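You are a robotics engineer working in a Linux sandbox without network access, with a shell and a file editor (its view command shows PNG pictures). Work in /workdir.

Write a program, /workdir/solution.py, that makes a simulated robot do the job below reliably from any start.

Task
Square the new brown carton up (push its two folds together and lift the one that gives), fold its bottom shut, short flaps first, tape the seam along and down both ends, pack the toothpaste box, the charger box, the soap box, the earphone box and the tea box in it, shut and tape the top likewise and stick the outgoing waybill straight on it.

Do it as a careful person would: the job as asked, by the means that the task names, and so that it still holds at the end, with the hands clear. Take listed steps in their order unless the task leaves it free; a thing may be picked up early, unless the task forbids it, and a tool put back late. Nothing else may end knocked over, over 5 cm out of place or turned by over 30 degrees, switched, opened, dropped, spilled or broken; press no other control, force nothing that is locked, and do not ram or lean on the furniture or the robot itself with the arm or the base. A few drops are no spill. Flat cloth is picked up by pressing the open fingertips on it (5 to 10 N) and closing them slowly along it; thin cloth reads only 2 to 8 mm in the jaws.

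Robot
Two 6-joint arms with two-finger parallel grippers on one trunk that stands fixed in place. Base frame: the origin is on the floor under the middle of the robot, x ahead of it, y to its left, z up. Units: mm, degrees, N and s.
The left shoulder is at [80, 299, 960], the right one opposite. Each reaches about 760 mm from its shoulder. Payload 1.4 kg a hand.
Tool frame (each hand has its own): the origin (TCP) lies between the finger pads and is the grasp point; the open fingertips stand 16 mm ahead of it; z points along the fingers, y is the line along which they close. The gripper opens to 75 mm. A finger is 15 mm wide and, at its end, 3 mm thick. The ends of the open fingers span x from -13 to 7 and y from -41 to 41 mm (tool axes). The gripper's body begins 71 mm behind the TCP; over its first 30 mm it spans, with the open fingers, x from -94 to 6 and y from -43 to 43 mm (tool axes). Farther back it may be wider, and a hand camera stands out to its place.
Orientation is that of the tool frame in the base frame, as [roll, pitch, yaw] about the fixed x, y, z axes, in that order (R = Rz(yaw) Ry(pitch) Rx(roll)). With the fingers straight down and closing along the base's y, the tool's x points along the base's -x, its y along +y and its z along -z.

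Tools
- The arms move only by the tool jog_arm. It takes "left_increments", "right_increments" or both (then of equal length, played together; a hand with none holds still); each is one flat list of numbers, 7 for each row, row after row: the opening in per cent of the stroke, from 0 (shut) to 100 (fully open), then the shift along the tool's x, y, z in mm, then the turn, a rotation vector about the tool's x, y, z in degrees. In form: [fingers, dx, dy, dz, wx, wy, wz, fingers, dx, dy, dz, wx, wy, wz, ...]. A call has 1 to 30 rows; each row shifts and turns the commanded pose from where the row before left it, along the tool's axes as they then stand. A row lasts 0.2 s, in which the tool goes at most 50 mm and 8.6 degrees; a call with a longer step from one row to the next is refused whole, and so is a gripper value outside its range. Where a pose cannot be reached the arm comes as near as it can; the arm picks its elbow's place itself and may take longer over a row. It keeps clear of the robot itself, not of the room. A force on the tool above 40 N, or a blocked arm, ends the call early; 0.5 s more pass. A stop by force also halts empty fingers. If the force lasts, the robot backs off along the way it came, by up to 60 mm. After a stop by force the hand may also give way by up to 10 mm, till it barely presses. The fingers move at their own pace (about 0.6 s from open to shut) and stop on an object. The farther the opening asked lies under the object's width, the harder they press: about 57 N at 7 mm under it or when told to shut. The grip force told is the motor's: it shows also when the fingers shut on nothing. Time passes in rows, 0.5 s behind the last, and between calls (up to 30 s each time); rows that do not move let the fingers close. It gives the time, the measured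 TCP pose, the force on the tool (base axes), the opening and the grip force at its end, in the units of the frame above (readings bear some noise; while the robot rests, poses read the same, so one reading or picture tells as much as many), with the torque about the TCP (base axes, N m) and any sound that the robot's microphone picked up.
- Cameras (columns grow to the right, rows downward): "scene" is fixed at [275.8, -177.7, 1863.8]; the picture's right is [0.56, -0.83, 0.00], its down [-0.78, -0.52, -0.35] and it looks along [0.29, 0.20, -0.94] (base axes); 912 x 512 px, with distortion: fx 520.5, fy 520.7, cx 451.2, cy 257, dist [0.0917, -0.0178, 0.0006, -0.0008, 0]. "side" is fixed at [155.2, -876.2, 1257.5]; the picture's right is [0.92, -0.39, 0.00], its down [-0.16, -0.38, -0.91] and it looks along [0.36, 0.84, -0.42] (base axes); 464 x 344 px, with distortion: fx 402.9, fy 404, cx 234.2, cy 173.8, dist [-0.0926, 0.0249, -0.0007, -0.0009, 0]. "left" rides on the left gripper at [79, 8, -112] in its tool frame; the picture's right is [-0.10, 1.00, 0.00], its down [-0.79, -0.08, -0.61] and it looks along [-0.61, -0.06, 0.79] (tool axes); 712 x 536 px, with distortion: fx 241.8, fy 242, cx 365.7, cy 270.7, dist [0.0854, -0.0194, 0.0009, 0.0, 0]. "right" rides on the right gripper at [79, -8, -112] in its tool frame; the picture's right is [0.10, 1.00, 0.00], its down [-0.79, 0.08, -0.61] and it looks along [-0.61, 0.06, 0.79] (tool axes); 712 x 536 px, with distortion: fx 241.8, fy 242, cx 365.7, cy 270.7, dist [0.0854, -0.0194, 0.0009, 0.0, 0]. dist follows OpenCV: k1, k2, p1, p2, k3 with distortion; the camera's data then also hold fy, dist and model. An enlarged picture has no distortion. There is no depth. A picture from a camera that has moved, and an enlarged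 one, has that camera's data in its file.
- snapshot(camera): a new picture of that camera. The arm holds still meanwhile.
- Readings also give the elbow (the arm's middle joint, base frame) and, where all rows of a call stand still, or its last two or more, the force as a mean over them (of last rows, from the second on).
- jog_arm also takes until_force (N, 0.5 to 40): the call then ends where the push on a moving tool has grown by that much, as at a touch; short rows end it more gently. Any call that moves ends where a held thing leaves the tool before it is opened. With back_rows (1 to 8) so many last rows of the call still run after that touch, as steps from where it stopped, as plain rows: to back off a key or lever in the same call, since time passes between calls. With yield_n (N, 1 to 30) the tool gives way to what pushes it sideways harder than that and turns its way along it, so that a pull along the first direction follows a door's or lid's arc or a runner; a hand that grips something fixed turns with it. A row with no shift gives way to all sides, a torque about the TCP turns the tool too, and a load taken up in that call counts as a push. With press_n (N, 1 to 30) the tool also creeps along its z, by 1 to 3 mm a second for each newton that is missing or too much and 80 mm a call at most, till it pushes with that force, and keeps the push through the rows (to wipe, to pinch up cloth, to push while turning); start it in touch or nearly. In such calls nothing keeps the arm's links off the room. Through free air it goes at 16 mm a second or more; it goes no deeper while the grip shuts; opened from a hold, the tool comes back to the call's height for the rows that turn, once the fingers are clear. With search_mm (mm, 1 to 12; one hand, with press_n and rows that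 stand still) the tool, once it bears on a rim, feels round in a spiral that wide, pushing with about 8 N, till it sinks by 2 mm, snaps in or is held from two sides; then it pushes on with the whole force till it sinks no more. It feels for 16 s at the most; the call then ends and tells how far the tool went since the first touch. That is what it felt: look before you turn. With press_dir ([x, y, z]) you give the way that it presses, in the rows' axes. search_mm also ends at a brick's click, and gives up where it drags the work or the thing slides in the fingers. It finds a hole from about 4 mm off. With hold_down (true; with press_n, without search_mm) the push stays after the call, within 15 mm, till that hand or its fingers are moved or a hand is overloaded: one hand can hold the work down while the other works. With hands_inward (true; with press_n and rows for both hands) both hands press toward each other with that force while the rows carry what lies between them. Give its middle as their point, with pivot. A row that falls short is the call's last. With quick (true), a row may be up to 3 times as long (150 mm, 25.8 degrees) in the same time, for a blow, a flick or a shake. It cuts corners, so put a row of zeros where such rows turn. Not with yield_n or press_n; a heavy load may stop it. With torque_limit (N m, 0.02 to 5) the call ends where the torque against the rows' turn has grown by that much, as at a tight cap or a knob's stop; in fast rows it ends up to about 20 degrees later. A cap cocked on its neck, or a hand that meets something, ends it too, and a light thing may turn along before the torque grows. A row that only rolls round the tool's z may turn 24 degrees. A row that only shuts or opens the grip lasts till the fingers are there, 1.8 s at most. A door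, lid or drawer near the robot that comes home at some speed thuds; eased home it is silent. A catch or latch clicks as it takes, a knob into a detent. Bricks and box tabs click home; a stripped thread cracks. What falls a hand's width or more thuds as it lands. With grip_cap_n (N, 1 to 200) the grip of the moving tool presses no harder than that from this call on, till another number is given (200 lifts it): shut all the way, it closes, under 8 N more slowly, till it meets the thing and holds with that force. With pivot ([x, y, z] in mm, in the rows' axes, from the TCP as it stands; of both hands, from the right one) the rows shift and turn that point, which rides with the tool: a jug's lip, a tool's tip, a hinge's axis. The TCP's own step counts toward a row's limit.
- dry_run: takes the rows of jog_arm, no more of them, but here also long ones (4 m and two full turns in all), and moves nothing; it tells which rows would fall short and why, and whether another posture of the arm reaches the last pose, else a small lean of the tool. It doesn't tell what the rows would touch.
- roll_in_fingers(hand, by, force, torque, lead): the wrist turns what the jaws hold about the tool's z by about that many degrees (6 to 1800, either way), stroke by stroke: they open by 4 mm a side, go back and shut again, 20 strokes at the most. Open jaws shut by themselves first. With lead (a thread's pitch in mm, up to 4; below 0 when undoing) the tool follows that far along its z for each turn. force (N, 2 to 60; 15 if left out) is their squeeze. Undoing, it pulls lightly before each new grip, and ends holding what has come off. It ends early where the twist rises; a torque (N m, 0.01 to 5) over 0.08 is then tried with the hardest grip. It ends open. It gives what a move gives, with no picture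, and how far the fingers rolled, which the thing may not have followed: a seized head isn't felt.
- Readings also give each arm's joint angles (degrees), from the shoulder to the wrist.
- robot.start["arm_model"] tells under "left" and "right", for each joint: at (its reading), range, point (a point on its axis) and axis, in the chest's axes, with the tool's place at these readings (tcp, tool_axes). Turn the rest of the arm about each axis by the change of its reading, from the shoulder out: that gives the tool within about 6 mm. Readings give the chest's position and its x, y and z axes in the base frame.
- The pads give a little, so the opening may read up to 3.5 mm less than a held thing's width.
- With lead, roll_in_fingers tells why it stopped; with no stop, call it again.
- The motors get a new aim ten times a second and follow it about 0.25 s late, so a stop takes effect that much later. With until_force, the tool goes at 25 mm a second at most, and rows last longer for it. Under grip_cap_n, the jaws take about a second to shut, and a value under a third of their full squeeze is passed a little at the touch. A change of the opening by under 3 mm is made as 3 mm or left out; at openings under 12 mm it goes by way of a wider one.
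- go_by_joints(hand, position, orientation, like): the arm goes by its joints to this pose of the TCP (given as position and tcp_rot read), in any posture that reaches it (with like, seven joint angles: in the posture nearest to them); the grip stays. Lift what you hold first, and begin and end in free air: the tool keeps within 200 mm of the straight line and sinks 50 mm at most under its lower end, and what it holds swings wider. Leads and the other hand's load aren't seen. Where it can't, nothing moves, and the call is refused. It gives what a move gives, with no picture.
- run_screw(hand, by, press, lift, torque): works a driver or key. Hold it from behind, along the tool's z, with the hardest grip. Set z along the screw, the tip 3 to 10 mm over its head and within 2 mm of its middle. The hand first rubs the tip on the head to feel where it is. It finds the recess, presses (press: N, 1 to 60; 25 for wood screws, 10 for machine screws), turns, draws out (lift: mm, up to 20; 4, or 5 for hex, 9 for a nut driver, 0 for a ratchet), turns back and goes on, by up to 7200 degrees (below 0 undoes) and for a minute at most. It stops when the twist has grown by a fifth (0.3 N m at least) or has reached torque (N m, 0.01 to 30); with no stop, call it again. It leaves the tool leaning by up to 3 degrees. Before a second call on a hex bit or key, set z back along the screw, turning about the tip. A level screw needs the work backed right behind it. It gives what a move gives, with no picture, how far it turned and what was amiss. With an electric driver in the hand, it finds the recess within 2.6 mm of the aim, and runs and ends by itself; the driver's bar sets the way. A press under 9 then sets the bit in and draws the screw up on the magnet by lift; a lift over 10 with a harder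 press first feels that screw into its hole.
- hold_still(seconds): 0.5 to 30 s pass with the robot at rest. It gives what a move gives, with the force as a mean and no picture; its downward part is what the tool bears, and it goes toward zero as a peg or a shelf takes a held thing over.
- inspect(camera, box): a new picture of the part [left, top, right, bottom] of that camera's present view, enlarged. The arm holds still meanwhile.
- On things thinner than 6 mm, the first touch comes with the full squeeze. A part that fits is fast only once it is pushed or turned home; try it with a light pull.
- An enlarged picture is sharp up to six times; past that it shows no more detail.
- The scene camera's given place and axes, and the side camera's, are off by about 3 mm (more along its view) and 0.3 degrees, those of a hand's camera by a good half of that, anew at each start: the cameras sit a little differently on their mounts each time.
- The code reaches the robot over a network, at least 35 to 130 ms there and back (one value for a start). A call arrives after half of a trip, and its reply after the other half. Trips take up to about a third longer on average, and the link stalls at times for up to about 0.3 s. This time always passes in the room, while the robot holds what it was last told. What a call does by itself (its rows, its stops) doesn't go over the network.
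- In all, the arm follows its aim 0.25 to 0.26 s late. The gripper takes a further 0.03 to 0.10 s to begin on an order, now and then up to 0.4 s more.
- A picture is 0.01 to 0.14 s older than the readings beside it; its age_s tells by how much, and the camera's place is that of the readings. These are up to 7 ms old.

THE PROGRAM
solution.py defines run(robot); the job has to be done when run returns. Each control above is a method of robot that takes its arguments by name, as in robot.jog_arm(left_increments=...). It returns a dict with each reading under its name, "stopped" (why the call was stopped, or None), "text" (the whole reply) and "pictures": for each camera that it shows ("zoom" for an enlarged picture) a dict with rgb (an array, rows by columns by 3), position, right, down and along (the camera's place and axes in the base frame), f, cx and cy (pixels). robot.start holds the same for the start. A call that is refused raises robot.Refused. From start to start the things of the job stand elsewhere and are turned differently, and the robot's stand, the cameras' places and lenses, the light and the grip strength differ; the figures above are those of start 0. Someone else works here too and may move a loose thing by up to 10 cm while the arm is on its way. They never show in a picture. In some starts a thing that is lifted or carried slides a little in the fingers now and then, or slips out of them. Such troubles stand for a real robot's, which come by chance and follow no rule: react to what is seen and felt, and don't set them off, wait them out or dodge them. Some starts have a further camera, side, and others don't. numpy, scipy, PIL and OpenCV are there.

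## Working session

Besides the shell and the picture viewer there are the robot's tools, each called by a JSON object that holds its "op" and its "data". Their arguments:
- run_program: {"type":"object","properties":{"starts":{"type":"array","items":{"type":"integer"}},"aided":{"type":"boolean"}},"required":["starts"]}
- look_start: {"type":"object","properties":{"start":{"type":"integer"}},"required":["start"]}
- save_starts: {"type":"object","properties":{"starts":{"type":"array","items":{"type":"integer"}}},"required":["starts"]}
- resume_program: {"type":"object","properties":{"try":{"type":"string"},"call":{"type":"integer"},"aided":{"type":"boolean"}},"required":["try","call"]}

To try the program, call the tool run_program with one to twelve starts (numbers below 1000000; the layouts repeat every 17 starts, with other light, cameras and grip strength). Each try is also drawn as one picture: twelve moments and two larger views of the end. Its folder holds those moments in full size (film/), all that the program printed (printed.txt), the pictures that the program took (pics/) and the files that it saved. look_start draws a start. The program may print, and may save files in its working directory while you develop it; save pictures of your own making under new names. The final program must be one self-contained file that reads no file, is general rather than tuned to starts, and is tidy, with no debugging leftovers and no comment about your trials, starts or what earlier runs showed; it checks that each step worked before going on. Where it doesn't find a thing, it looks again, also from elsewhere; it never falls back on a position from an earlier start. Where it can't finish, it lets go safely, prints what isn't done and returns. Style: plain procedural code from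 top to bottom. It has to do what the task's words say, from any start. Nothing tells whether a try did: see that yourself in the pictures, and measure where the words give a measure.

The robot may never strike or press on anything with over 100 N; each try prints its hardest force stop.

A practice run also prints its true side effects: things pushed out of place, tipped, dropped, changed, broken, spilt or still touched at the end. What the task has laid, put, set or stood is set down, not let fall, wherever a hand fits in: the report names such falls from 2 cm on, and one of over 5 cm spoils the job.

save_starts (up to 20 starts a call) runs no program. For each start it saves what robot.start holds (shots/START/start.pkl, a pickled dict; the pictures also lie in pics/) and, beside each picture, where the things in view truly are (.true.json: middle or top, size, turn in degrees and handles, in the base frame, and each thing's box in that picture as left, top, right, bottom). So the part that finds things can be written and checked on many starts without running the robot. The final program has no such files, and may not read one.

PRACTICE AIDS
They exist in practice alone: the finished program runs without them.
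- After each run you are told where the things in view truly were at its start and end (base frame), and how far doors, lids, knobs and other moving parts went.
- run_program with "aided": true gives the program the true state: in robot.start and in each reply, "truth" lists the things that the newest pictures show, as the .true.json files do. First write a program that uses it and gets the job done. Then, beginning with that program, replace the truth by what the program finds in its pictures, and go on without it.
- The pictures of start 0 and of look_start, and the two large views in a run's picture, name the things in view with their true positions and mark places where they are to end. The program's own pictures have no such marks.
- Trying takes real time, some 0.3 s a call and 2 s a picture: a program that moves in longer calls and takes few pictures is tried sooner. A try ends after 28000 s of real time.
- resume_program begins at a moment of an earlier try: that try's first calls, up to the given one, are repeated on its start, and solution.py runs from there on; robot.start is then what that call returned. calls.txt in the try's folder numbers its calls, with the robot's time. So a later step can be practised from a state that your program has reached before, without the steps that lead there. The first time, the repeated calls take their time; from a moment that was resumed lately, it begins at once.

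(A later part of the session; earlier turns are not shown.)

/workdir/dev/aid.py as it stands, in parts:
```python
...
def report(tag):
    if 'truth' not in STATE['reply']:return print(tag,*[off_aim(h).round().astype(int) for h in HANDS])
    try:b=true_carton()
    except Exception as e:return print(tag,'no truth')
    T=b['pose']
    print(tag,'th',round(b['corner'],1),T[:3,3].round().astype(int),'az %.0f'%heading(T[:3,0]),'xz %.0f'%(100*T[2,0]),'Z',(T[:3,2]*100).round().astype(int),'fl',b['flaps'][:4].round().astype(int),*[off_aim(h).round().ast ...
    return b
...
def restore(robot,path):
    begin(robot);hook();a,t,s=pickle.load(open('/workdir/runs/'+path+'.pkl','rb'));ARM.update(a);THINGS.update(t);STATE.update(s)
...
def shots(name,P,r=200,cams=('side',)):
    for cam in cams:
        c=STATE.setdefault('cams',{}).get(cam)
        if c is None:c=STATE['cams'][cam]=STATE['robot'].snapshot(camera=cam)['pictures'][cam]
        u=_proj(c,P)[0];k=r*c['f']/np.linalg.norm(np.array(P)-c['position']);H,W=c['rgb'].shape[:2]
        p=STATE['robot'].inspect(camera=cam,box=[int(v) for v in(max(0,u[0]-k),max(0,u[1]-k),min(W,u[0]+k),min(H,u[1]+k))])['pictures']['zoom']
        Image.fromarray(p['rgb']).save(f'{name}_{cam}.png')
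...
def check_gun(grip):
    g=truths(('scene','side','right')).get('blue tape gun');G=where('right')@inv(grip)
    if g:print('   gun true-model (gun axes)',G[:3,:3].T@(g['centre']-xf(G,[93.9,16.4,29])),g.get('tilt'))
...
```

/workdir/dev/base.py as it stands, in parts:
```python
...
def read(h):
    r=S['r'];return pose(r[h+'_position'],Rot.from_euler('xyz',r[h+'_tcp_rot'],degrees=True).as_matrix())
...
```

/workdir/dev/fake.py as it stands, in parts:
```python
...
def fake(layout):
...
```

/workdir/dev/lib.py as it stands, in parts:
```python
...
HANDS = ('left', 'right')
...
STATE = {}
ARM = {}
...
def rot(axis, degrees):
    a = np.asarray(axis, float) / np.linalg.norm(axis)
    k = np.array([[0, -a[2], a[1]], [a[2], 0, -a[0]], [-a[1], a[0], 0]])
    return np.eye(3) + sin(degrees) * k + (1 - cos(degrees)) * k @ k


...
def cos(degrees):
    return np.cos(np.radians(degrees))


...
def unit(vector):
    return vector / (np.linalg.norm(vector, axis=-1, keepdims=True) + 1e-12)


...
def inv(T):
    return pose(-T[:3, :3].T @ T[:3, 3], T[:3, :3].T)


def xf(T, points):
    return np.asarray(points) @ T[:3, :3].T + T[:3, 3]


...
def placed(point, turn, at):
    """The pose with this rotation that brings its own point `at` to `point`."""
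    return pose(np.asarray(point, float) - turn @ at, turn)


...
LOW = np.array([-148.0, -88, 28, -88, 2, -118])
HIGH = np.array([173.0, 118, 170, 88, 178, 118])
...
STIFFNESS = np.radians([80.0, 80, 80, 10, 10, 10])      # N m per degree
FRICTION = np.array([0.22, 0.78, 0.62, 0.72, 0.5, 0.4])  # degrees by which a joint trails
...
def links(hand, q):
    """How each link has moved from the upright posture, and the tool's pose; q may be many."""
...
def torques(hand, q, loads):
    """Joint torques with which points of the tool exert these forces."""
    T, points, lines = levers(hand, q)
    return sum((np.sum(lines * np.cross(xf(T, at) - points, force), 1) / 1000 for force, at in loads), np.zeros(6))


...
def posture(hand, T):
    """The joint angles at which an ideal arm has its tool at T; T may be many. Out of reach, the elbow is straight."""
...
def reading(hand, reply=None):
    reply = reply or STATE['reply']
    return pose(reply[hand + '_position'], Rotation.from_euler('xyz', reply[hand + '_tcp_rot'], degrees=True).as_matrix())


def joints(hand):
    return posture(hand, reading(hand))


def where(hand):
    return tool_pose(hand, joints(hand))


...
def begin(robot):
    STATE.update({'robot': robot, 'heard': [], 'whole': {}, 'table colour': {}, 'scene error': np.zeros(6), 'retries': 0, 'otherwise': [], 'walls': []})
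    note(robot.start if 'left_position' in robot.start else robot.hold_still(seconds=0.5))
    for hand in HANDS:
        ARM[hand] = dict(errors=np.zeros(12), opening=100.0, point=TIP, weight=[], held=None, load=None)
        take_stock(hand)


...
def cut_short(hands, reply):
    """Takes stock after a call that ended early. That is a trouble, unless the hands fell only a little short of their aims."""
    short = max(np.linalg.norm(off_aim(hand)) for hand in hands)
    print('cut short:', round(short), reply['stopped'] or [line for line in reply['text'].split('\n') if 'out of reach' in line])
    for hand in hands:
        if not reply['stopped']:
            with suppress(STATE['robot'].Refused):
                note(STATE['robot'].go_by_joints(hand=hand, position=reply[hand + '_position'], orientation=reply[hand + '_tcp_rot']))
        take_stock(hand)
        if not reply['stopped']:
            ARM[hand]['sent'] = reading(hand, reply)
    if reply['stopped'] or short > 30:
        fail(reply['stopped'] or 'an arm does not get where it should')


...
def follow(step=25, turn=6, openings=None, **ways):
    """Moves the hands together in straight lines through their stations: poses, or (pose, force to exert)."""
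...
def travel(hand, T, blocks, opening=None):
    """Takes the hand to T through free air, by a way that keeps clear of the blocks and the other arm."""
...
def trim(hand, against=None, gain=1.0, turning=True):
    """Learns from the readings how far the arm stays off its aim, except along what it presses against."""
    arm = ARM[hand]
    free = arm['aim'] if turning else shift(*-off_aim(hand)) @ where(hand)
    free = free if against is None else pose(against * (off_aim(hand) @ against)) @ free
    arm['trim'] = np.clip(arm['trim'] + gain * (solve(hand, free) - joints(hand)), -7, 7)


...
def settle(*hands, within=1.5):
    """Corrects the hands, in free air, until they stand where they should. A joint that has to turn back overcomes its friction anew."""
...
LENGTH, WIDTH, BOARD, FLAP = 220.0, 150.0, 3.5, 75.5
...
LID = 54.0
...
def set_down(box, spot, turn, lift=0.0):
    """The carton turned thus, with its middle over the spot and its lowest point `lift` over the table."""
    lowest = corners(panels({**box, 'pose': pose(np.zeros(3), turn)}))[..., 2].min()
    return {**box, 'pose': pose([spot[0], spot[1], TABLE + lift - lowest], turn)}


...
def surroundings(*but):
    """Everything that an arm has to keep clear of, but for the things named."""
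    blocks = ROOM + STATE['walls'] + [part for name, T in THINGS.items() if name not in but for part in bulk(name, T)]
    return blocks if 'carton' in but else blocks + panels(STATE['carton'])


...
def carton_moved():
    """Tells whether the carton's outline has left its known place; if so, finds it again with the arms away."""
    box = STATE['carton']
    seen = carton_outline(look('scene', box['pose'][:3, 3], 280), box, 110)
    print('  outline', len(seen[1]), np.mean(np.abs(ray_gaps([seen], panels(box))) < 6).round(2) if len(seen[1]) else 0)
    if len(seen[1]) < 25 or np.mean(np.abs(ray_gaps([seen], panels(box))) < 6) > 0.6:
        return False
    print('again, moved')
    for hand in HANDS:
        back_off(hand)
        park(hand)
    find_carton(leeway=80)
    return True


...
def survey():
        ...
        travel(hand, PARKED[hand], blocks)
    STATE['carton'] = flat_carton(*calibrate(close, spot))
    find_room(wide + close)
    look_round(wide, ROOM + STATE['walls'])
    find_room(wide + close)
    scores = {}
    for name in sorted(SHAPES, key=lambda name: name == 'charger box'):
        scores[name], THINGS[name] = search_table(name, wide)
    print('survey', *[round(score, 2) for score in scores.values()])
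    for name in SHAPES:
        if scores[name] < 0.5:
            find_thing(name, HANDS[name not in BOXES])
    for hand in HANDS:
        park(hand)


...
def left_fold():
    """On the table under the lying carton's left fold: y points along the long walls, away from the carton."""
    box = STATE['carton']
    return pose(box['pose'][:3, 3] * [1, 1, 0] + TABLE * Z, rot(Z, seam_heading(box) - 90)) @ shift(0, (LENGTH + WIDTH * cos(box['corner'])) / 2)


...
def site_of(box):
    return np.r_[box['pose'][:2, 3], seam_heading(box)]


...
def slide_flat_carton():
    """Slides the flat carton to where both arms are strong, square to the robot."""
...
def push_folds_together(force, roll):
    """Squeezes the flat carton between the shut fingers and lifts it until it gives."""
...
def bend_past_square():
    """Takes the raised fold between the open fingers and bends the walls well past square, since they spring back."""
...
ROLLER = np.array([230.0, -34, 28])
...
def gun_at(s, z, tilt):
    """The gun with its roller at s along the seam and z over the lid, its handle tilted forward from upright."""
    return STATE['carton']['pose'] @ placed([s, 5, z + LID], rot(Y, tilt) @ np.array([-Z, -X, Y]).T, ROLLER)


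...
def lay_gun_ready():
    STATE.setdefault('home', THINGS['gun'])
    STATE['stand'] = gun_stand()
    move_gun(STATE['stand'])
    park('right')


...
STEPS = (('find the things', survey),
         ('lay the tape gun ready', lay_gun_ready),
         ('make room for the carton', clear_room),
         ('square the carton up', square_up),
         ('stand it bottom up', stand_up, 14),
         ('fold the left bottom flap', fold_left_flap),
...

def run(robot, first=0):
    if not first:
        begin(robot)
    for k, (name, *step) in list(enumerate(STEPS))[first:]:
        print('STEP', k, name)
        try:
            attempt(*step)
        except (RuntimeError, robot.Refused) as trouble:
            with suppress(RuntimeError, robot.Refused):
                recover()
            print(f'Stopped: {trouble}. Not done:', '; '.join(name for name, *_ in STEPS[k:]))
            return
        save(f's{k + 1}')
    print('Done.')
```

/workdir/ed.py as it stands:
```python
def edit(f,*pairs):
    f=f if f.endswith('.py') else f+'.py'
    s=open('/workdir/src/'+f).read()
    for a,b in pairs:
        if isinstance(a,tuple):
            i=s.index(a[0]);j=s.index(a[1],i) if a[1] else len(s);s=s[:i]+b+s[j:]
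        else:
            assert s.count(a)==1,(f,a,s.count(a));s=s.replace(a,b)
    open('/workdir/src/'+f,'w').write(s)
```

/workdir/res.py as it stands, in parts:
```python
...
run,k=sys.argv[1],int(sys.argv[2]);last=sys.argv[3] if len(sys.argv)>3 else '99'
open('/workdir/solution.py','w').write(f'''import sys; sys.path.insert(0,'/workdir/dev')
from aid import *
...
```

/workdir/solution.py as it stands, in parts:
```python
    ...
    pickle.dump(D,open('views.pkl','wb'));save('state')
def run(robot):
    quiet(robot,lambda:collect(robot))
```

```bash
cd /workdir && sed -i "s/print('cut short:'/debug('cut short:'/; s/print('  /debug('  /; s/print('again/debug('again/; s/print('survey'/debug('survey'/; s/print('STEP'/debug('STEP'/" src/*.py && python - <<'E'
from ed import edit
edit('c_room',("    if 'enter' not in what: print(what, round(scores[best]), options[best] if np.ndim(options[best]) < 2 else best)\n",
 "    debug(what, round(scores[best]), options[best] if np.ndim(options[best]) < 2 else best) if 'enter' not in what else 0\n"))
edit('b_arm',
("TIP = np.array([-3.0, 0, 16])","MOST_LAG = np.array([9.0, 9, 9, 9, 20, 20])             # degrees; much more, and the robot takes the arm for blocked\nTIP = np.array([-3.0, 0, 16])"),
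("""    \"\"\"The pose to ask of the soft arm so that it reaches q and exerts this force there.\"\"\"""",
 """    \"\"\"The pose to ask of the soft arm so that it reaches q and exerts this force there, or as much of it as its joints allow.\"\"\""""),
("""    give = torques(hand, q, arm['weight'] + [(force, arm['point'])]) / STIFFNESS
    return links(hand, np.clip(q + give + FRICTION * arm['way'] + arm['trim'], LOW + 0.5, HIGH - 0.5))[1]
""","""    beyond = arm['lag'] + torques(hand, q, arm['weight']) / STIFFNESS + FRICTION * arm['way'] + arm['trim']
    give = torques(hand, q, [(force, arm['point'])]) / STIFFNESS
    beyond += give * np.clip((MOST_LAG - np.sign(give) * beyond) / (np.abs(give) + 1e-6), 0.7, 1).min()
    debug_limit(hand, force, give, beyond)
    return links(hand, np.clip(q + np.clip(beyond, -MOST_LAG, MOST_LAG) - arm['lag'], LOW + 0.5, HIGH - 0.5))[1]
"""),
("way=np.zeros(6), trim=np.zeros(6))\n\n\ndef begin","way=np.zeros(6), trim=np.zeros(6), lag=np.zeros(6))\n\n\ndef begin"),
("""            return cut_short(list(tracks), reply)
""","""            return cut_short(list(tracks), reply)
    for hand in tracks:
        ARM[hand]['lag'] = ARM[hand]['q'] - joints(hand)
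"""))
E
cat > build.py <<'E'
import glob,sys,re
s=''.join(open(f).read() for f in sorted(glob.glob('/workdir/src/*.py'))).rstrip()+'\n'
open('/workdir/dev/lib.py','w').write(s+"\n\ndef debug(*a):print(*a)\ndef debug_limit(*a):pass\n")
f=''.join(l for l in s.splitlines(True) if not re.match(r"\s*(debug\w*\(|report\(|save\(|STATE\['(parts|flipped|gun)'\] = )",l))
f=f.replace("def run(robot, first=0):\n    if not first:\n        begin(robot)\n    for k, (name, *step) in list(enumerate(STEPS))[first:]:","def run(robot):\n    begin(robot)\n    for k, (name, *step) in enumerate(STEPS):")
compile(f,'final','exec');open('/workdir/dev/final.py','w').write(f)
if len(sys.argv)>1: open('/workdir/solution.py','w').write(f)
print(f.count('\n'),'lines')
E
python build.py; cat > t28.py <<'E'
import sys; sys.path.insert(0,'/workdir/dev')
from fake import *
import collections
M=collections.defaultdict(list);cur={}
def dl(hand,force,give,beyond):
    fr=sys._getframe(2);n=[]
    while fr and len(n)<2:
        if fr.f_code.co_name not in('follow','<listcomp>','<dictcomp>','roll'):n.append(fr.f_code.co_name)
        fr=fr.f_back
    k=(K,n[0],hand);cur[k]=np.maximum(cur.get(k,0),np.abs(give))
lib.debug_limit=dl
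for L in map(int,sys.argv[1:]):
    r=fake(L);cur.clear()
    def sq():
        slide_flat_carton();push_folds_together(21,38)
        F=left_fold();STATE['carton']=set_down({**STATE['carton'],'corner':45},xf(F,[0,-60-(LENGTH+WIDTH*cos(45))/2,0]),STATE['carton']['pose'][:3,:3])
        bend_past_square();STATE['carton']['corner']=88
    for K,(name,f,*a) in enumerate(STEPS):
        if K in(0,1,2,11,12,13,14,15,20,21): continue
        if K==3: f=sq
        if K==8: lay_gun_ready()
        f(*a)
    for k,v in cur.items():M[k].append(v)
for k,v in M.items():
    v=np.array(v)
    if v[:,:4].max()>5.5 or v[:,4].max()>12:print(k,*[x.round().astype(int) for x in v])
E
python t28.py 0 8 16
```

```text
2284 lines
(3, 'drag_carton', 'left') [0 3 2 8 2 1] [1 2 1 4 3 0] [0 3 2 6 2 1]
(3, 'drag_carton', 'right') [0 3 2 8 1 0] [1 2 1 2 2 1] [0 3 2 9 1 0]
(3, 'push_folds_together', 'left') [ 5  1  1  2 18  4] [ 5  1  1  3 18  4] [ 5  1  1  2 18  4]
(3, 'push_folds_together', 'right') [ 4  2  2 11 17  4] [ 4  2  2 11 18  4] [ 4  2  2  9 18  4]
(5, 'push_flap', 'left') [ 0  2  2 11  1  0] [ 0  2  2 11  1  0] [ 0  2  2 11  1  0]
(5, 'push_flap', 'right') [2 2 2 7 6 2] [2 2 2 7 6 2] [2 2 2 7 6 2]
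(5, 'fold_pinching', 'left') [0 1 2 9 1 0] [0 1 2 9 1 0] [0 1 2 9 1 0]
(6, 'fold_pinching', 'left') [0 1 2 7 0 0] [0 1 2 7 0 0] [0 1 2 7 0 0]
(6, 'push_flap', 'left') [ 0  2  3 11  0  0] [ 0  2  3 11  0  0] [ 0  2  3 11  0  0]
(7, 'push_flap', 'left') [3 4 3 8 6 3] [3 4 3 8 6 3] [3 4 3 8 6 3]
(7, 'push_flap', 'right') [ 1  2  1 10  8  2] [ 1  2  1 10  8  2] [ 1  2  1 10  8  2]
(7, 'fold_long_flaps', 'left') [1 4 3 7 7 3] [1 4 3 7 7 3] [1 4 3 7 7 3]
(8, 'hold_seam', 'left') [ 0  6  5 16  1  0] [ 0  5  5 16  1  0] [ 0  5  5 16  1  0]
(8, 'lay_tape', 'right') [ 1  2  3 11  5  7] [ 1  2  3 11  5  7] [ 1  2  3 11  5  7]
(8, 'lay_tape', 'left') [ 0  6  5 16  9  2] [ 0  5  5 16  9  2] [ 0  5  5 16  9  2]
(8, 'hold_lid', 'left') [ 0  5  4 14  9  2] [ 0  5  4 14  9  2] [ 0  5  4 14  9  2]
(9, 'drag_carton', 'left') [1 2 2 6 4 1] [1 2 2 6 4 1] [1 2 2 6 4 1]
(9, 'drag_carton', 'right') [1 2 3 8 2 1] [1 2 3 8 2 1] [1 2 3 8 2 1]
(16, 'push_flap', 'left') [ 0  2  3 11  1  0] [ 0  2  3 11  1  0] [ 0  2  3 11  1  0]
(16, 'push_flap', 'right') [2 2 2 6 6 2] [2 2 2 7 6 2] [2 2 2 7 6 2]
(16, 'fold_pinching', 'left') [0 2 2 9 1 0] [0 2 2 9 1 0] [0 2 2 9 1 0]
(17, 'fold_pinching', 'left') [ 0  2  2 10  2  2] [ 0  2  2 10  2  2] [ 0  2  2 10  2  2]
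(17, 'push_flap', 'left') [0 1 1 7 0 0] [0 1 1 7 0 0] [0 1 1 7 0 0]
(18, 'push_flap', 'left') [3 4 3 8 6 3] [3 4 3 8 6 3] [3 4 3 8 6 3]
(18, 'push_flap', 'right') [ 1  2  1 10  8  2] [ 1  2  1 10  8  2] [ 1  2  1 10  8  2]
(18, 'fold_long_flaps', 'left') [1 4 3 7 7 3] [1 4 3 7 7 3] [1 4 3 7 7 3]
(19, 'hold_seam', 'left') [ 0  6  5 16  1  0] [ 0  5  5 16  1  0] [ 0  5  5 16  1  0]
(19, 'lay_tape', 'right') [ 1  2  3 10  6  7] [ 1  2  3 10  6  7] [ 1  2  3 10  6  7]
(19, 'lay_tape', 'left') [ 0  6  5 16  9  2] [ 0  5  5 16  9  2] [ 0  5  5 16  9  2]
(19, 'hold_lid', 'left') [ 0  5  4 14  9  2] [ 0  5  4 14  9  2] [ 0  5  4 14  9  2]/workdir/dev/lib.py:399: UserWarning: Gimbal lock detected. Setting third angle to zero since it is not possible to uniquely determine all angles.
  reply = note(STATE['robot'].jog_arm(**increments, **options))
```

```bash
cd /workdir && ls runs | grep 114; cat runs/114_*/printed.txt | cut -c1-170 | head -70; grep -h "^held" runs/113_start*/log.txt | sed 's/.*fl//' | cut -c1-100
```

```text
114_start0
30 10 0 0 f 31.0 give 120 ang 16 dq [-0.3  9.8  5.8  0.1  0.6 -0.4] q [34. 62. 59. 50. 91.  4.] [2.1, 2.3, 29.4] stopped in row 1 (right hand): the arm was blocked (hand 
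30 50 0 0 f 8.0 give 94 ang 17 dq [ 0.2  2.7  2.4 12.2 -0.  -0.2] q [ 36.  39. 121. -35.  95.   3.] [-2.6, -1.5, 12.8] stopped in row 1 (right hand): the arm was blocked 
30 65 0 0 f 8.0 give 94 ang 17 dq [ 0.2  2.7  2.4 12.2 -0.  -0.2] q [ 36.  39. 121. -35.  95.   3.] [-2.6, -1.5, 12.8] stopped in row 11 (right hand): the force on the to
100 40 0 0 f 28.0 give 139 ang 23 dq [ 0.2  9.8  4.9  4.1 13.1 -0.4] q [ 24.  53.  80.  37.  51. -71.] [-1.3, -0.1, 30.9] stopped in row 1 (right hand): the arm was block
30 50 0 1 f 8.0 give 92 ang 17 dq [-0.   3.   2.5 11.2 -1.9  0.9] q [ 36.  39. 120. -34.  96.   3.] [-0.4, 0.5, 14.0] stopped in row 1 (right hand): the arm was blocked (
30 20 -0.7 0 f 16.0 give 103 ang 20 dq [ 1.1  4.5  4.7 10.2 -3.7  1.2] q [35. 44. 94. 26. 90.  5.] [7.3, -0.2, 14.5] stopped in row 1 (right hand): the arm was blocked (h
 [92 91 90 90] [ -9   8 -11] [ 0  0 -6] give 116 31
 [90 90 90 90] [-13   8 -13] [-2  1 -8] give 120 36
 [90 90 90 90] [-21  18 -13] [-2  1 -8] give 110 34
 [90 90 90 90] [-20  18 -13] [-1  0 -3] give 110 34
 [90 90 90 90] [-20  19 -13] [ 1 -2 -6] give 110 34
 [91 90 90 90] [-12   7 -11] [-1 -2  3] give 115 24
 [92 91 90 89] [-11   7 -11] [-2  1 -9] give 113 34
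 [92 91 90 90] [-11  11 -11] [-3 -1 -1] give 119 35
 [90 90 90 90] [-14  11 -13] [-2 -1 -5] give 122 38
 [90 90 90 90] [ -7  10 -11] [-4 -1  2] give 115 14
 [91 90 90 90] [-10   7  -9] [-2 -1 -7] give 121 33
 [90 90 90 90] [-12   8 -11] [-2 -3 -5] give 122 33
 [91 91 90 89] [ -4   9 -10] [-1  0 -3] give 112 34
 [90 90 90 90] [-10   9 -11] [ 1  0 -4] give 115 35
 [90 90 90 90] [ -9  12 -11] [ 0 -1  1] give 117 15
 [91 90 90 90] [-10  13 -11] [5 1 1] give 121 15
 [90 90 90 90] [-9  6 -7] [ 78  15 -45] give 131 66
 [90 90 90 90] [-8  9 -9] [-8  5 -3] give 114 19
 [90 90 90 90] [-11   6 -10] [-4  0 -6] give 125 29
```

```bash
cd /workdir && ls runs/114_start0; cat runs/114_start0/printed.txt | cut -c120-400 | head -3; cat runs/114_start0/solution.py 2>/dev/null | head -50; grep -h "blocked" runs/11[13]_start*/log.txt | cut -c1-220 | sort | uniq -c | sort -rn | head; for s in 42 43 44 45 46 47 48 49 50 57; do grep -H "CUT" runs/113_start$s/trace.txt | cut -c10-230; done | grep -v "travel<park" | head -30
```

```text
calls.txt
film
film.png
pics
printed.txt
solution.py
d in row 1 (right hand): the arm was blocked (hand on something outside); the comman
stopped in row 1 (right hand): the arm was blocked (hand on something outside); the comman
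stopped in row 11 (right hand): the force on the tool passed its limit at 40 N (the readin
import sys; sys.path.insert(0,'/workdir/dev')
from aid import *
def run(robot):
    begin(robot);lib.print=lambda *a:0
    h='right'
    travel('left',PARKED['left'],[],100)
    for spot,to,tilt,side,two in (((470,-20),30,10,0,0),((470,-20),30,50,0,0),((500,-20),30,65,0,0),((470,-20),100,40,0,0),((470,-20),30,50,0,1),((440,-40),30,20,-0.7,0)):
        T=placed([*spot,762],lean(to,tilt),TIP)
        try:
            travel(h,shift(z=60)@T,[],0);follow(6,right=T)
            for f in np.arange(4,36,1.0):
                F=f*unit(np.array([side,0,-1.]))
                old=ARM[h]['sent'],reading(h),STATE['reply'][h+'_contact_force']
                follow(25,right=(T,F),**({'left':ARM['left']['aim']} if two else {}))
        except RuntimeError as e:
            S,R,Fm=old
            print(to,tilt,side,two,'f',f,'give',round(np.linalg.norm(S[:3,3]-R[:3,3])),'ang',round(np.linalg.norm(to_vector(S[:3,:3].T@R[:3,:3]))),'dq',posture(h,S)-posture(h,R),'q',posture(h,R).round(),Fm,str(e)[:90])
        else: print(to,tilt,'never')
        take_stock(h) if 0 else 0
        relax(h);follow(10,right=shift(z=60)@where(h))
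      3 again: stopped in row 1 (left hand): the arm was blocked; the commanded pose is now the measured one
      1 cut short: stopped in row 3 (left hand): the arm was blocked; the commanded pose is now the measured one
      1 cut short: stopped in row 1 (left hand): the arm was blocked (forearm on something outside); the commanded pose is now the measured one
      1 cut short: 8 stopped in row 2 (left hand): the arm was blocked; the commanded pose is now the measured one
      1 cut short: 8 stopped in row 1 (left hand): the arm was blocked; the commanded pose is now the measured one
      1 cut short: 4 stopped in row 1 (left hand): the arm was blocked; the commanded pose is now the measured one
      1 cut short: 29 stopped in row 1 (left hand): the arm was blocked; the commanded pose is now the measured one
      1 cut short: 23 stopped in row 4 (left hand): the arm was blocked (hand on something outside); the commanded pose is now the measured one
      1 again: stopped in row 4 (left hand): the arm was blocked (hand on something outside); the commanded pose is now the measured one
      1 again: stopped in row 2 (left hand): the arm was blocked; the commanded pose is now the measured one
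start42/trace.txt:1303.0 follow<hold_lid<lay_tape l at [377 -19 879] off [0 0 0] give 1 F [ 1 -1  1] gap 52.7 CUT
start42/trace.txt:1401.4 follow<hold_lid<lay_tape l at [378 -20 884] off [0 0 0] give 1 F [1 0 1] gap 52.7 CUT
start42/trace.txt:1507.5 follow<hold_lid<lay_tape l at [378 -20 883] off [0 0 0] give 0 F [ 0 -1 -1] gap 52.7 CUT
start42/trace.txt:1617.9 follow<hold_lid<lay_tape l at [379 -21 884] off [0 0 0] give 0 F [0 1 0] gap 52.7 CUT
start43/trace.txt:696.2 settle<put<tape_seam r at [ 470 -452  956] off [0 0 0] give 0 F [ 0 -1 20] gap 22.0 CUT
start43/trace.txt:704.4 settle<put<recover r at [ 427 -467  948] off [0 0 0] give 0 F [ 0  0 -2] gap 22.0 CUT
start46/trace.txt:1016.0 follow<pick<bring_near l at [431 390 835] off [0 0 0] give 0 F [0 0 1] gap 0.0 CUT
start47/trace.txt:1380.2 follow<push_flap<fold_pinching l at [370 -18 820] off [0 0 0] give 0 F [1 0 0] gap 0.0 | r at [ 496 -103  896] off [0 0 0] give 0 F [0 0 0] gap 2.6 CUT
start50/trace.txt:408.4 follow<push_flap<fold_pinching r at [466 -96 887] off [0 0 0] give 0 F [-1  0  2] gap 0.0 | l at [398  36 984] off [0 0 0] give 0 F [ 1  0 -1] gap 2.8 CUT
start50/trace.txt:462.4 follow<push_flap<fold_pinching r at [ 522 -132  889] off [0 0 0] give 0 F [0 1 1] gap 0.0 | l at [446   5 979] off [0 0 0] give 0 F [1 1 0] gap 2.4 CUT
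start50/trace.txt:518.1 follow<push_flap<fold_pinching r at [ 538 -142  878] off [0 0 0] give 0 F [-3  1  0] gap 0.0 | l at [456  -3 983] off [0 0 0] give 0 F [ 0 -1 -1] gap 2.4 CUT
start50/trace.txt:730.6 follow<roll<lay_tape r at [ 582 -174  866] off [0 0 0] give 0 F [ 0 -1 -2] gap 21.7 | l at [459 -67 949] off [0 0 0] give 0 F [-1  0  2] gap 53.2 CUT
```

```bash
cd /workdir && for s in 43 45 48; do echo == $s; grep -m1 -A13 "^held" runs/113_start$s/log.txt | cut -c1-130; done; grep "roll<lay_tape" runs/113_start43/trace.txt | head -8 | cut -c1-100;  grep "roll<lay_tape" runs/113_start45/trace.txt | head -8 | cut -c1-100; for s in 42 44 45 46 47 48 49 50 57; do grep -A8 "saved gun" runs/113_start$s/log.txt | grep roll | sed 's/  roll //' | tr '\n' ' ' | cut -c1-420; echo; done
```

```text
== 43
held th 90.1 [393 -58 875] az 148 xz 0 Z [  0   0 100] fl [91 90 90 90] [-12   7 -11] [-1 -2  3] give 115 24
saved gun at 611.0
  roll [-141.    6.  -52.] 0
  roll [-125.    6.  -51.] 0
  roll [-121.    6.  -50.] 0
  roll [-121.    5.  -34.] 0
  roll [-122.    5.  -17.] 0
  roll [-123.    5.    2.] 0
  roll [-115.    4.   11.] 0
  roll [-110.    4.   15.] 0
  roll [-98.   7.  16.] 2
  roll [-95.   8.  14.] 3
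  roll [-93.   9.  12.] 4
  roll [-80.   5.  12.] 8
== 45
held th 87.9 [401 -53 875] az 143 xz 0 Z [  0   0 100] fl [92 91 90 90] [-11  11 -11] [-3 -1 -1] give 119 35
saved gun at 645.5
  roll [-142.    5.  -50.] 0
  roll [-126.    5.  -50.] 0
  roll [-124.    5.  -51.] 0  rip
  roll [-123.    6.  -35.] 0  rip
  roll [-124.    6.  -16.] 0
  roll [-122.    5.    2.] 0  rip
  roll [-111.    5.   11.] 0
  roll [-103.    5.   12.] 2
  roll [-99.   8.  10.] 3  rip
  roll [-98.   8.   8.] 4
  roll [-85.   3.   8.] 7  rip
  roll [-57.   7.   8.] 12  rip
== 48
held th 90.1 [379 -66 875] az 147 xz -0 Z [  0   0 100] fl [91 91 90 89] [ -4   9 -10] [-1  0 -3] give 112 34
saved gun at 569.2
  roll [-142.    3.  -49.] 0
  roll [-129.    4.  -49.] 0
  roll [-127.    4.  -48.] 0  rip
  roll [-128.    7.  -35.] 0  rip
  roll [-129.    7.  -15.] 0
  roll [-124.    8.    5.] 0  rip
  roll [-120.    7.    8.] 0
  roll [-109.    9.   12.] 0
  roll [-105.    3.   13.] 2
  roll [-100.    6.   11.] 3  rip
  roll [-97.   8.  10.] 4  rip
  roll [-87.   2.  11.] 7
621.4 follow<roll<lay_tape r at [ 501 -144  878] off [ 0 -1 -2] give 38 F [ 6  0 -4] gap 22.0 | l at
622.4 follow<roll<lay_tape r at [ 487 -135  879] off [-1 -1 -1] give 32 F [ 9 -1 -4] gap 22.0 | l at
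623.4 follow<roll<lay_tape r at [ 485 -133  880] off [-2  0  0] give 35 F [ 9 -4 -4] gap 22.0 | l at
624.6 follow<roll<lay_tape r at [ 485 -132  896] off [ 0  0 -2] give 41 F [ 4 -4 -7] gap 22.0 | l at
625.7 follow<roll<lay_tape r at [ 485 -133  913] off [ 0 -1 -3] give 41 F [ 3 -4 -7] gap 22.0 | l at
626.7 follow<roll<lay_tape r at [ 486 -134  932] off [ 1 -1  2] give 38 F [ 2 -2 -8] gap 22.0 | l at
627.7 follow<roll<lay_tape r at [ 480 -128  941] off [-5  4  3] give 35 F [ 2 -2 -8] gap 22.0 | l at
628.5 follow<roll<lay_tape r at [ 476 -126  945] off [-9  7  1] give 36 F [ 3 -1 -7] gap 22.0 | l at
655.7 follow<roll<lay_tape r at [ 508 -138  880] off [ 2 -1  0] give 43 F [ 6  0 -4] gap 21.9 | l at
656.7 follow<roll<lay_tape r at [ 495 -129  880] off [ 1 -1  0] give 36 F [10 -1 -4] gap 21.9 | l at
657.8 follow<roll<lay_tape r at [ 493 -127  879] off [ 0  0 -1] give 39 F [ 7 -3 -4] gap 21.9 | l at
659.1 follow<roll<lay_tape r at [ 493 -127  895] off [-1 -1 -3] give 45 F [ 3 -2 -8] gap 21.9 | l at
660.3 follow<roll<lay_tape r at [ 493 -128  914] off [ 0 -1 -2] give 45 F [ 0 -1 -9] gap 21.9 | l at
661.3 follow<roll<lay_tape r at [ 493 -126  932] off [-1  1  2] give 43 F [ 2 -1 -6] gap 21.9 | l at
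662.5 follow<roll<lay_tape r at [ 483 -119  941] off [-10   7   3] give 41 F [ 8  0 -4] gap 21.9 | l
663.9 follow<roll<lay_tape r at [ 477 -115  942] off [0 0 0] give 42 F [ 6  0 -2] gap 21.9 | l at [3
[-138.    5.  -50.] 0 [-122.    7.  -50.] 0 [-120.    6.  -50.] 0  rip [-120.    5.  -33.] 0  rip [-121.    5.  -17.] 0 [-120.    4.    3.] 0 [-113.    3.    9.] 0 [-102.    6.   13.] 0 [-136.    4.  -51.] 0 [-124.    6.  -48.] 0 [-121.    6.  -49.] 0  rip [-121.    4.  -34.] 0  rip [-122.    5.  -14.] 0  rip [-120.    3.    5.] 0 [-114.    3.   11.] 0 [-103.    1.   13.] 2 [-137.    7.  -51.] 0 [-125.    6.  -49.] 0

[-143.    5.  -49.] 0 [-124.    7.  -48.] 0 [-121.    5.  -49.] 0 [-121.    5.  -35.] 0  rip [-122.    5.  -16.] 0 [-123.    4.   -2.] 0 [-118.    4.   11.] 0 [-112.    4.   16.] 0 

[-142.    5.  -50.] 0 [-126.    5.  -50.] 0 [-124.    5.  -51.] 0  rip [-123.    6.  -35.] 0  rip [-124.    6.  -16.] 0 [-122.    5.    2.] 0  rip [-111.    5.   11.] 0 [-103.    5.   12.] 2 [-142.    3.  -49.] 0 [-127.    3.  -47.] 0 [-124.    3.  -48.] 0  rip [-124.    7.  -33.] 0 [-125.    8.  -16.] 0 [-122.    5.    3.] 0 [-109.    6.   11.] 0 [-102.    4.   11.] 2 

[-141.    2.  -48.] 0 [-128.    4.  -48.] 0 [-124.    4.  -48.] 0  rip [-125.    7.  -36.] 0  rip [-125.    6.  -15.] 0  rip [-122.    4.    2.] 0 [-113.    5.    9.] 0 [-106.    7.   10.] 2 

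[-140.    5.  -48.] 0 [-126.    5.  -47.] 0 [-123.    5.  -47.] 0  rip [-123.    5.  -37.] 0  rip [-124.    5.  -19.] 0  rip [-123.    6.   -1.] 0 [-114.    6.    9.] 0 [-102.    4.   10.] 2 [-140.    6.  -50.] 0 [-128.    4.  -48.] 0 [-125.    3.  -48.] 0  rip [-125.    5.  -35.] 0  rip [-126.    7.  -16.] 0  rip [-124.    5.    1.] 0 [-115.    6.    9.] 0 [-105.    3.   11.] 2 

[-142.    3.  -49.] 0 [-129.    4.  -49.] 0 [-127.    4.  -48.] 0  rip [-128.    7.  -35.] 0  rip [-129.    7.  -15.] 0 [-124.    8.    5.] 0  rip [-120.    7.    8.] 0 [-109.    9.   12.] 0 [-139.    8.  -49.] 0 [-132.    6.  -47.] 0 [-129.    5.  -48.] 0  rip [-129.    5.  -35.] 0  rip [-131.    5.  -15.] 0  rip [-131.    6.   -0.] 0 [-123.    6.   10.] 0 [-108.    7.   13.] 0 

[-141.    4.  -52.] 0 [-123.    6.  -51.] 0 [-120.    5.  -50.] 0  rip [-120.    5.  -34.] 0  rip [-121.    6.  -14.] 0 [-122.    4.    1.] 0  rip [-115.    4.    9.] 0 [-107.    6.   13.] 0 [-140.    5.  -51.] 0 [-125.    7.  -47.] 0 [-121.    5.  -48.] 0  rip [-122.    4.  -34.] 0  rip [-123.    5.  -18.] 0  rip [-123.    5.   -0.] 0 [-114.    4.   10.] 0 [-102.    3.   13.] 2 

[-141.    7.  -53.] 0 [-124.    7.  -52.] 0 [-121.    7.  -53.] 0 [-120.    9.  -38.] 0  rip [-121.    8.  -15.] 0 [-122.    5.    3.] 0 [-105.    4.   18.] 0 [-96.   3.  19.] 2 

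[-139.    4.  -50.] 0 [-125.    6.  -49.] 0 [-122.    6.  -49.] 0  rip [-121.    5.  -34.] 0  rip [-122.    4.  -16.] 0  rip [-122.    3.    0.] 0 [-112.    5.   11.] 0 [-103.    5.   13.] 2 
```

```bash
cd /workdir && awk '$2>610.5 && $2<612' runs/113_start43/calls.txt; grep -B3 -m1 "^held" runs/113_start43/log.txt | cut -c1-140;  grep "found" runs/113_start43/log.txt | sed -n 7,9p; cat > solution.py <<'E'
import sys; sys.path.insert(0,'/workdir/dev')
from aid import *
def dq(h):return (posture(h,ARM[h]['sent'])-joints(h)).round(1)
def run(robot):
    restore(robot,'113_start43/gun');grip=STATE['gun'];C=STATE['carton']['pose']
    lib.MOST_LAG[:]=40
    for h in HANDS:ARM[h]['lag']=np.zeros(6)
    print('left dq',dq('left'),'model',site_of(STATE['carton']))
    def roll(s, z, tilt, inward=0, down=0, gain=0.7,yaw=0):
        force = C[:3, :3] @ [inward, 0, -down];G=gun_at(s,z,tilt);G=placed(xf(G,ROLLER),rot(Z,yaw)@G[:3,:3],ROLLER)
        follow(8, 3, right=(G @ grip, force), left=(ARM['left']['aim'], ARM['left']['force'] * Z - 0.5 * force * [1, 1, 0]))
        trim('right', unit(force) if force.any() else None, gain)
        s, side, z = xf(inv(C) @ where('right'), ARM['right']['point'])
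        print('roll', np.round([s, side, z - LID]), inward,yaw, *[h[6:] for h in STATE['heard']]); STATE['heard'].clear()
        return s
    travel('right', gun_at(-165, -50, 0) @ grip, surroundings());settle('right')
    roll(-140,-50,0);shots('a',xf(C,[-125,0,0]),90,('side',));roll(-125,-50,0,2);w=roll(-123,-50,0,5);report('wall');check_gun(grip)
    shots('b',xf(C,[-125,0,0]),90,('side','scene'))
    roll(w,-35,0,5);shots('c',xf(C,[-125,0,0]),90,('side',))
    roll(w,-50,0,5);roll(w,-50,0,8);roll(w,-35,0,8);report('8N');print('left dq',dq('left'))
    roll(w,-50,0,6,yaw=6);roll(w,-35,0,6,yaw=6);shots('d',xf(C,[-125,0,0]),90,('side',))
    try:
        for f in range(19,30):
            follow(left=(ARM['left']['aim'],-f*Z));print(f,dq('left'),round(np.linalg.norm(ARM['left']['sent'][:3,3]-reading('left')[:3,3])))
    except RuntimeError as e:print(e)
E
```

```text
492 611.0 s jog_arm
493 611.1 s snapshot
494 611.2 s snapshot
  gap 22.0 [-1.1 -1.4 -0.6]
hold the seam 71 45
  outline 160 0.98
held th 90.1 [393 -58 875] az 148 xz 0 Z [  0   0 100] fl [91 90 90 90] [-12   7 -11] [-1 -2  3] give 115 24
  found [382. -58.] 146.0 89.9 [90.  0.  0.  0.  0.  0.  0.  0.] 0.93
  found [386. -62.] 146.0 90.4 [90. 90.  0. -0.  0.  0.  0.  0.] 0.99
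  found [386. -63.] 147.2 90.1 [90. 90. 53. 54.  0.  0.  0.  0.] 1.0
```

```bash
cd /workdir && wc -l src/*.py && cat solution.py | head -120
```

```text
   108 src/a_base.py
   395 src/b_arm.py
    81 src/c_carton.py
    91 src/c_room.py
   160 src/d_see.py
   363 src/e_find.py
   291 src/g_open.py
   222 src/h_flaps.py
   129 src/i_pick.py
   152 src/j_tape.py
   128 src/k_pack.py
   134 src/l_label.py
    85 src/m_run.py
  2339 total
import sys; sys.path.insert(0,'/workdir/dev')
from aid import *
def dq(h):return (posture(h,ARM[h]['sent'])-joints(h)).round(1)
def run(robot):
    restore(robot,'113_start43/gun');grip=STATE['gun'];C=STATE['carton']['pose']
    lib.MOST_LAG[:]=40
    for h in HANDS:ARM[h]['lag']=np.zeros(6)
    print('left dq',dq('left'),'model',site_of(STATE['carton']))
    def roll(s, z, tilt, inward=0, down=0, gain=0.7,yaw=0):
        force = C[:3, :3] @ [inward, 0, -down];G=gun_at(s,z,tilt);G=placed(xf(G,ROLLER),rot(Z,yaw)@G[:3,:3],ROLLER)
        follow(8, 3, right=(G @ grip, force), left=(ARM['left']['aim'], ARM['left']['force'] * Z - 0.5 * force * [1, 1, 0]))
        trim('right', unit(force) if force.any() else None, gain)
        s, side, z = xf(inv(C) @ where('right'), ARM['right']['point'])
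        print('roll', np.round([s, side, z - LID]), inward,yaw, *[h[6:] for h in STATE['heard']]); STATE['heard'].clear()
        return s
    travel('right', gun_at(-165, -50, 0) @ grip, surroundings());settle('right')
    roll(-140,-50,0);shots('a',xf(C,[-125,0,0]),90,('side',));roll(-125,-50,0,2);w=roll(-123,-50,0,5);report('wall');check_gun(grip)
    shots('b',xf(C,[-125,0,0]),90,('side','scene'))
    roll(w,-35,0,5);shots('c',xf(C,[-125,0,0]),90,('side',))
    roll(w,-50,0,5);roll(w,-50,0,8);roll(w,-35,0,8);report('8N');print('left dq',dq('left'))
    roll(w,-50,0,6,yaw=6);roll(w,-35,0,6,yaw=6);shots('d',xf(C,[-125,0,0]),90,('side',))
    try:
        for f in range(19,30):
            follow(left=(ARM['left']['aim'],-f*Z));print(f,dq('left'),round(np.linalg.norm(ARM['left']['sent'][:3,3]-reading('left')[:3,3])))
    except RuntimeError as e:print(e)
```

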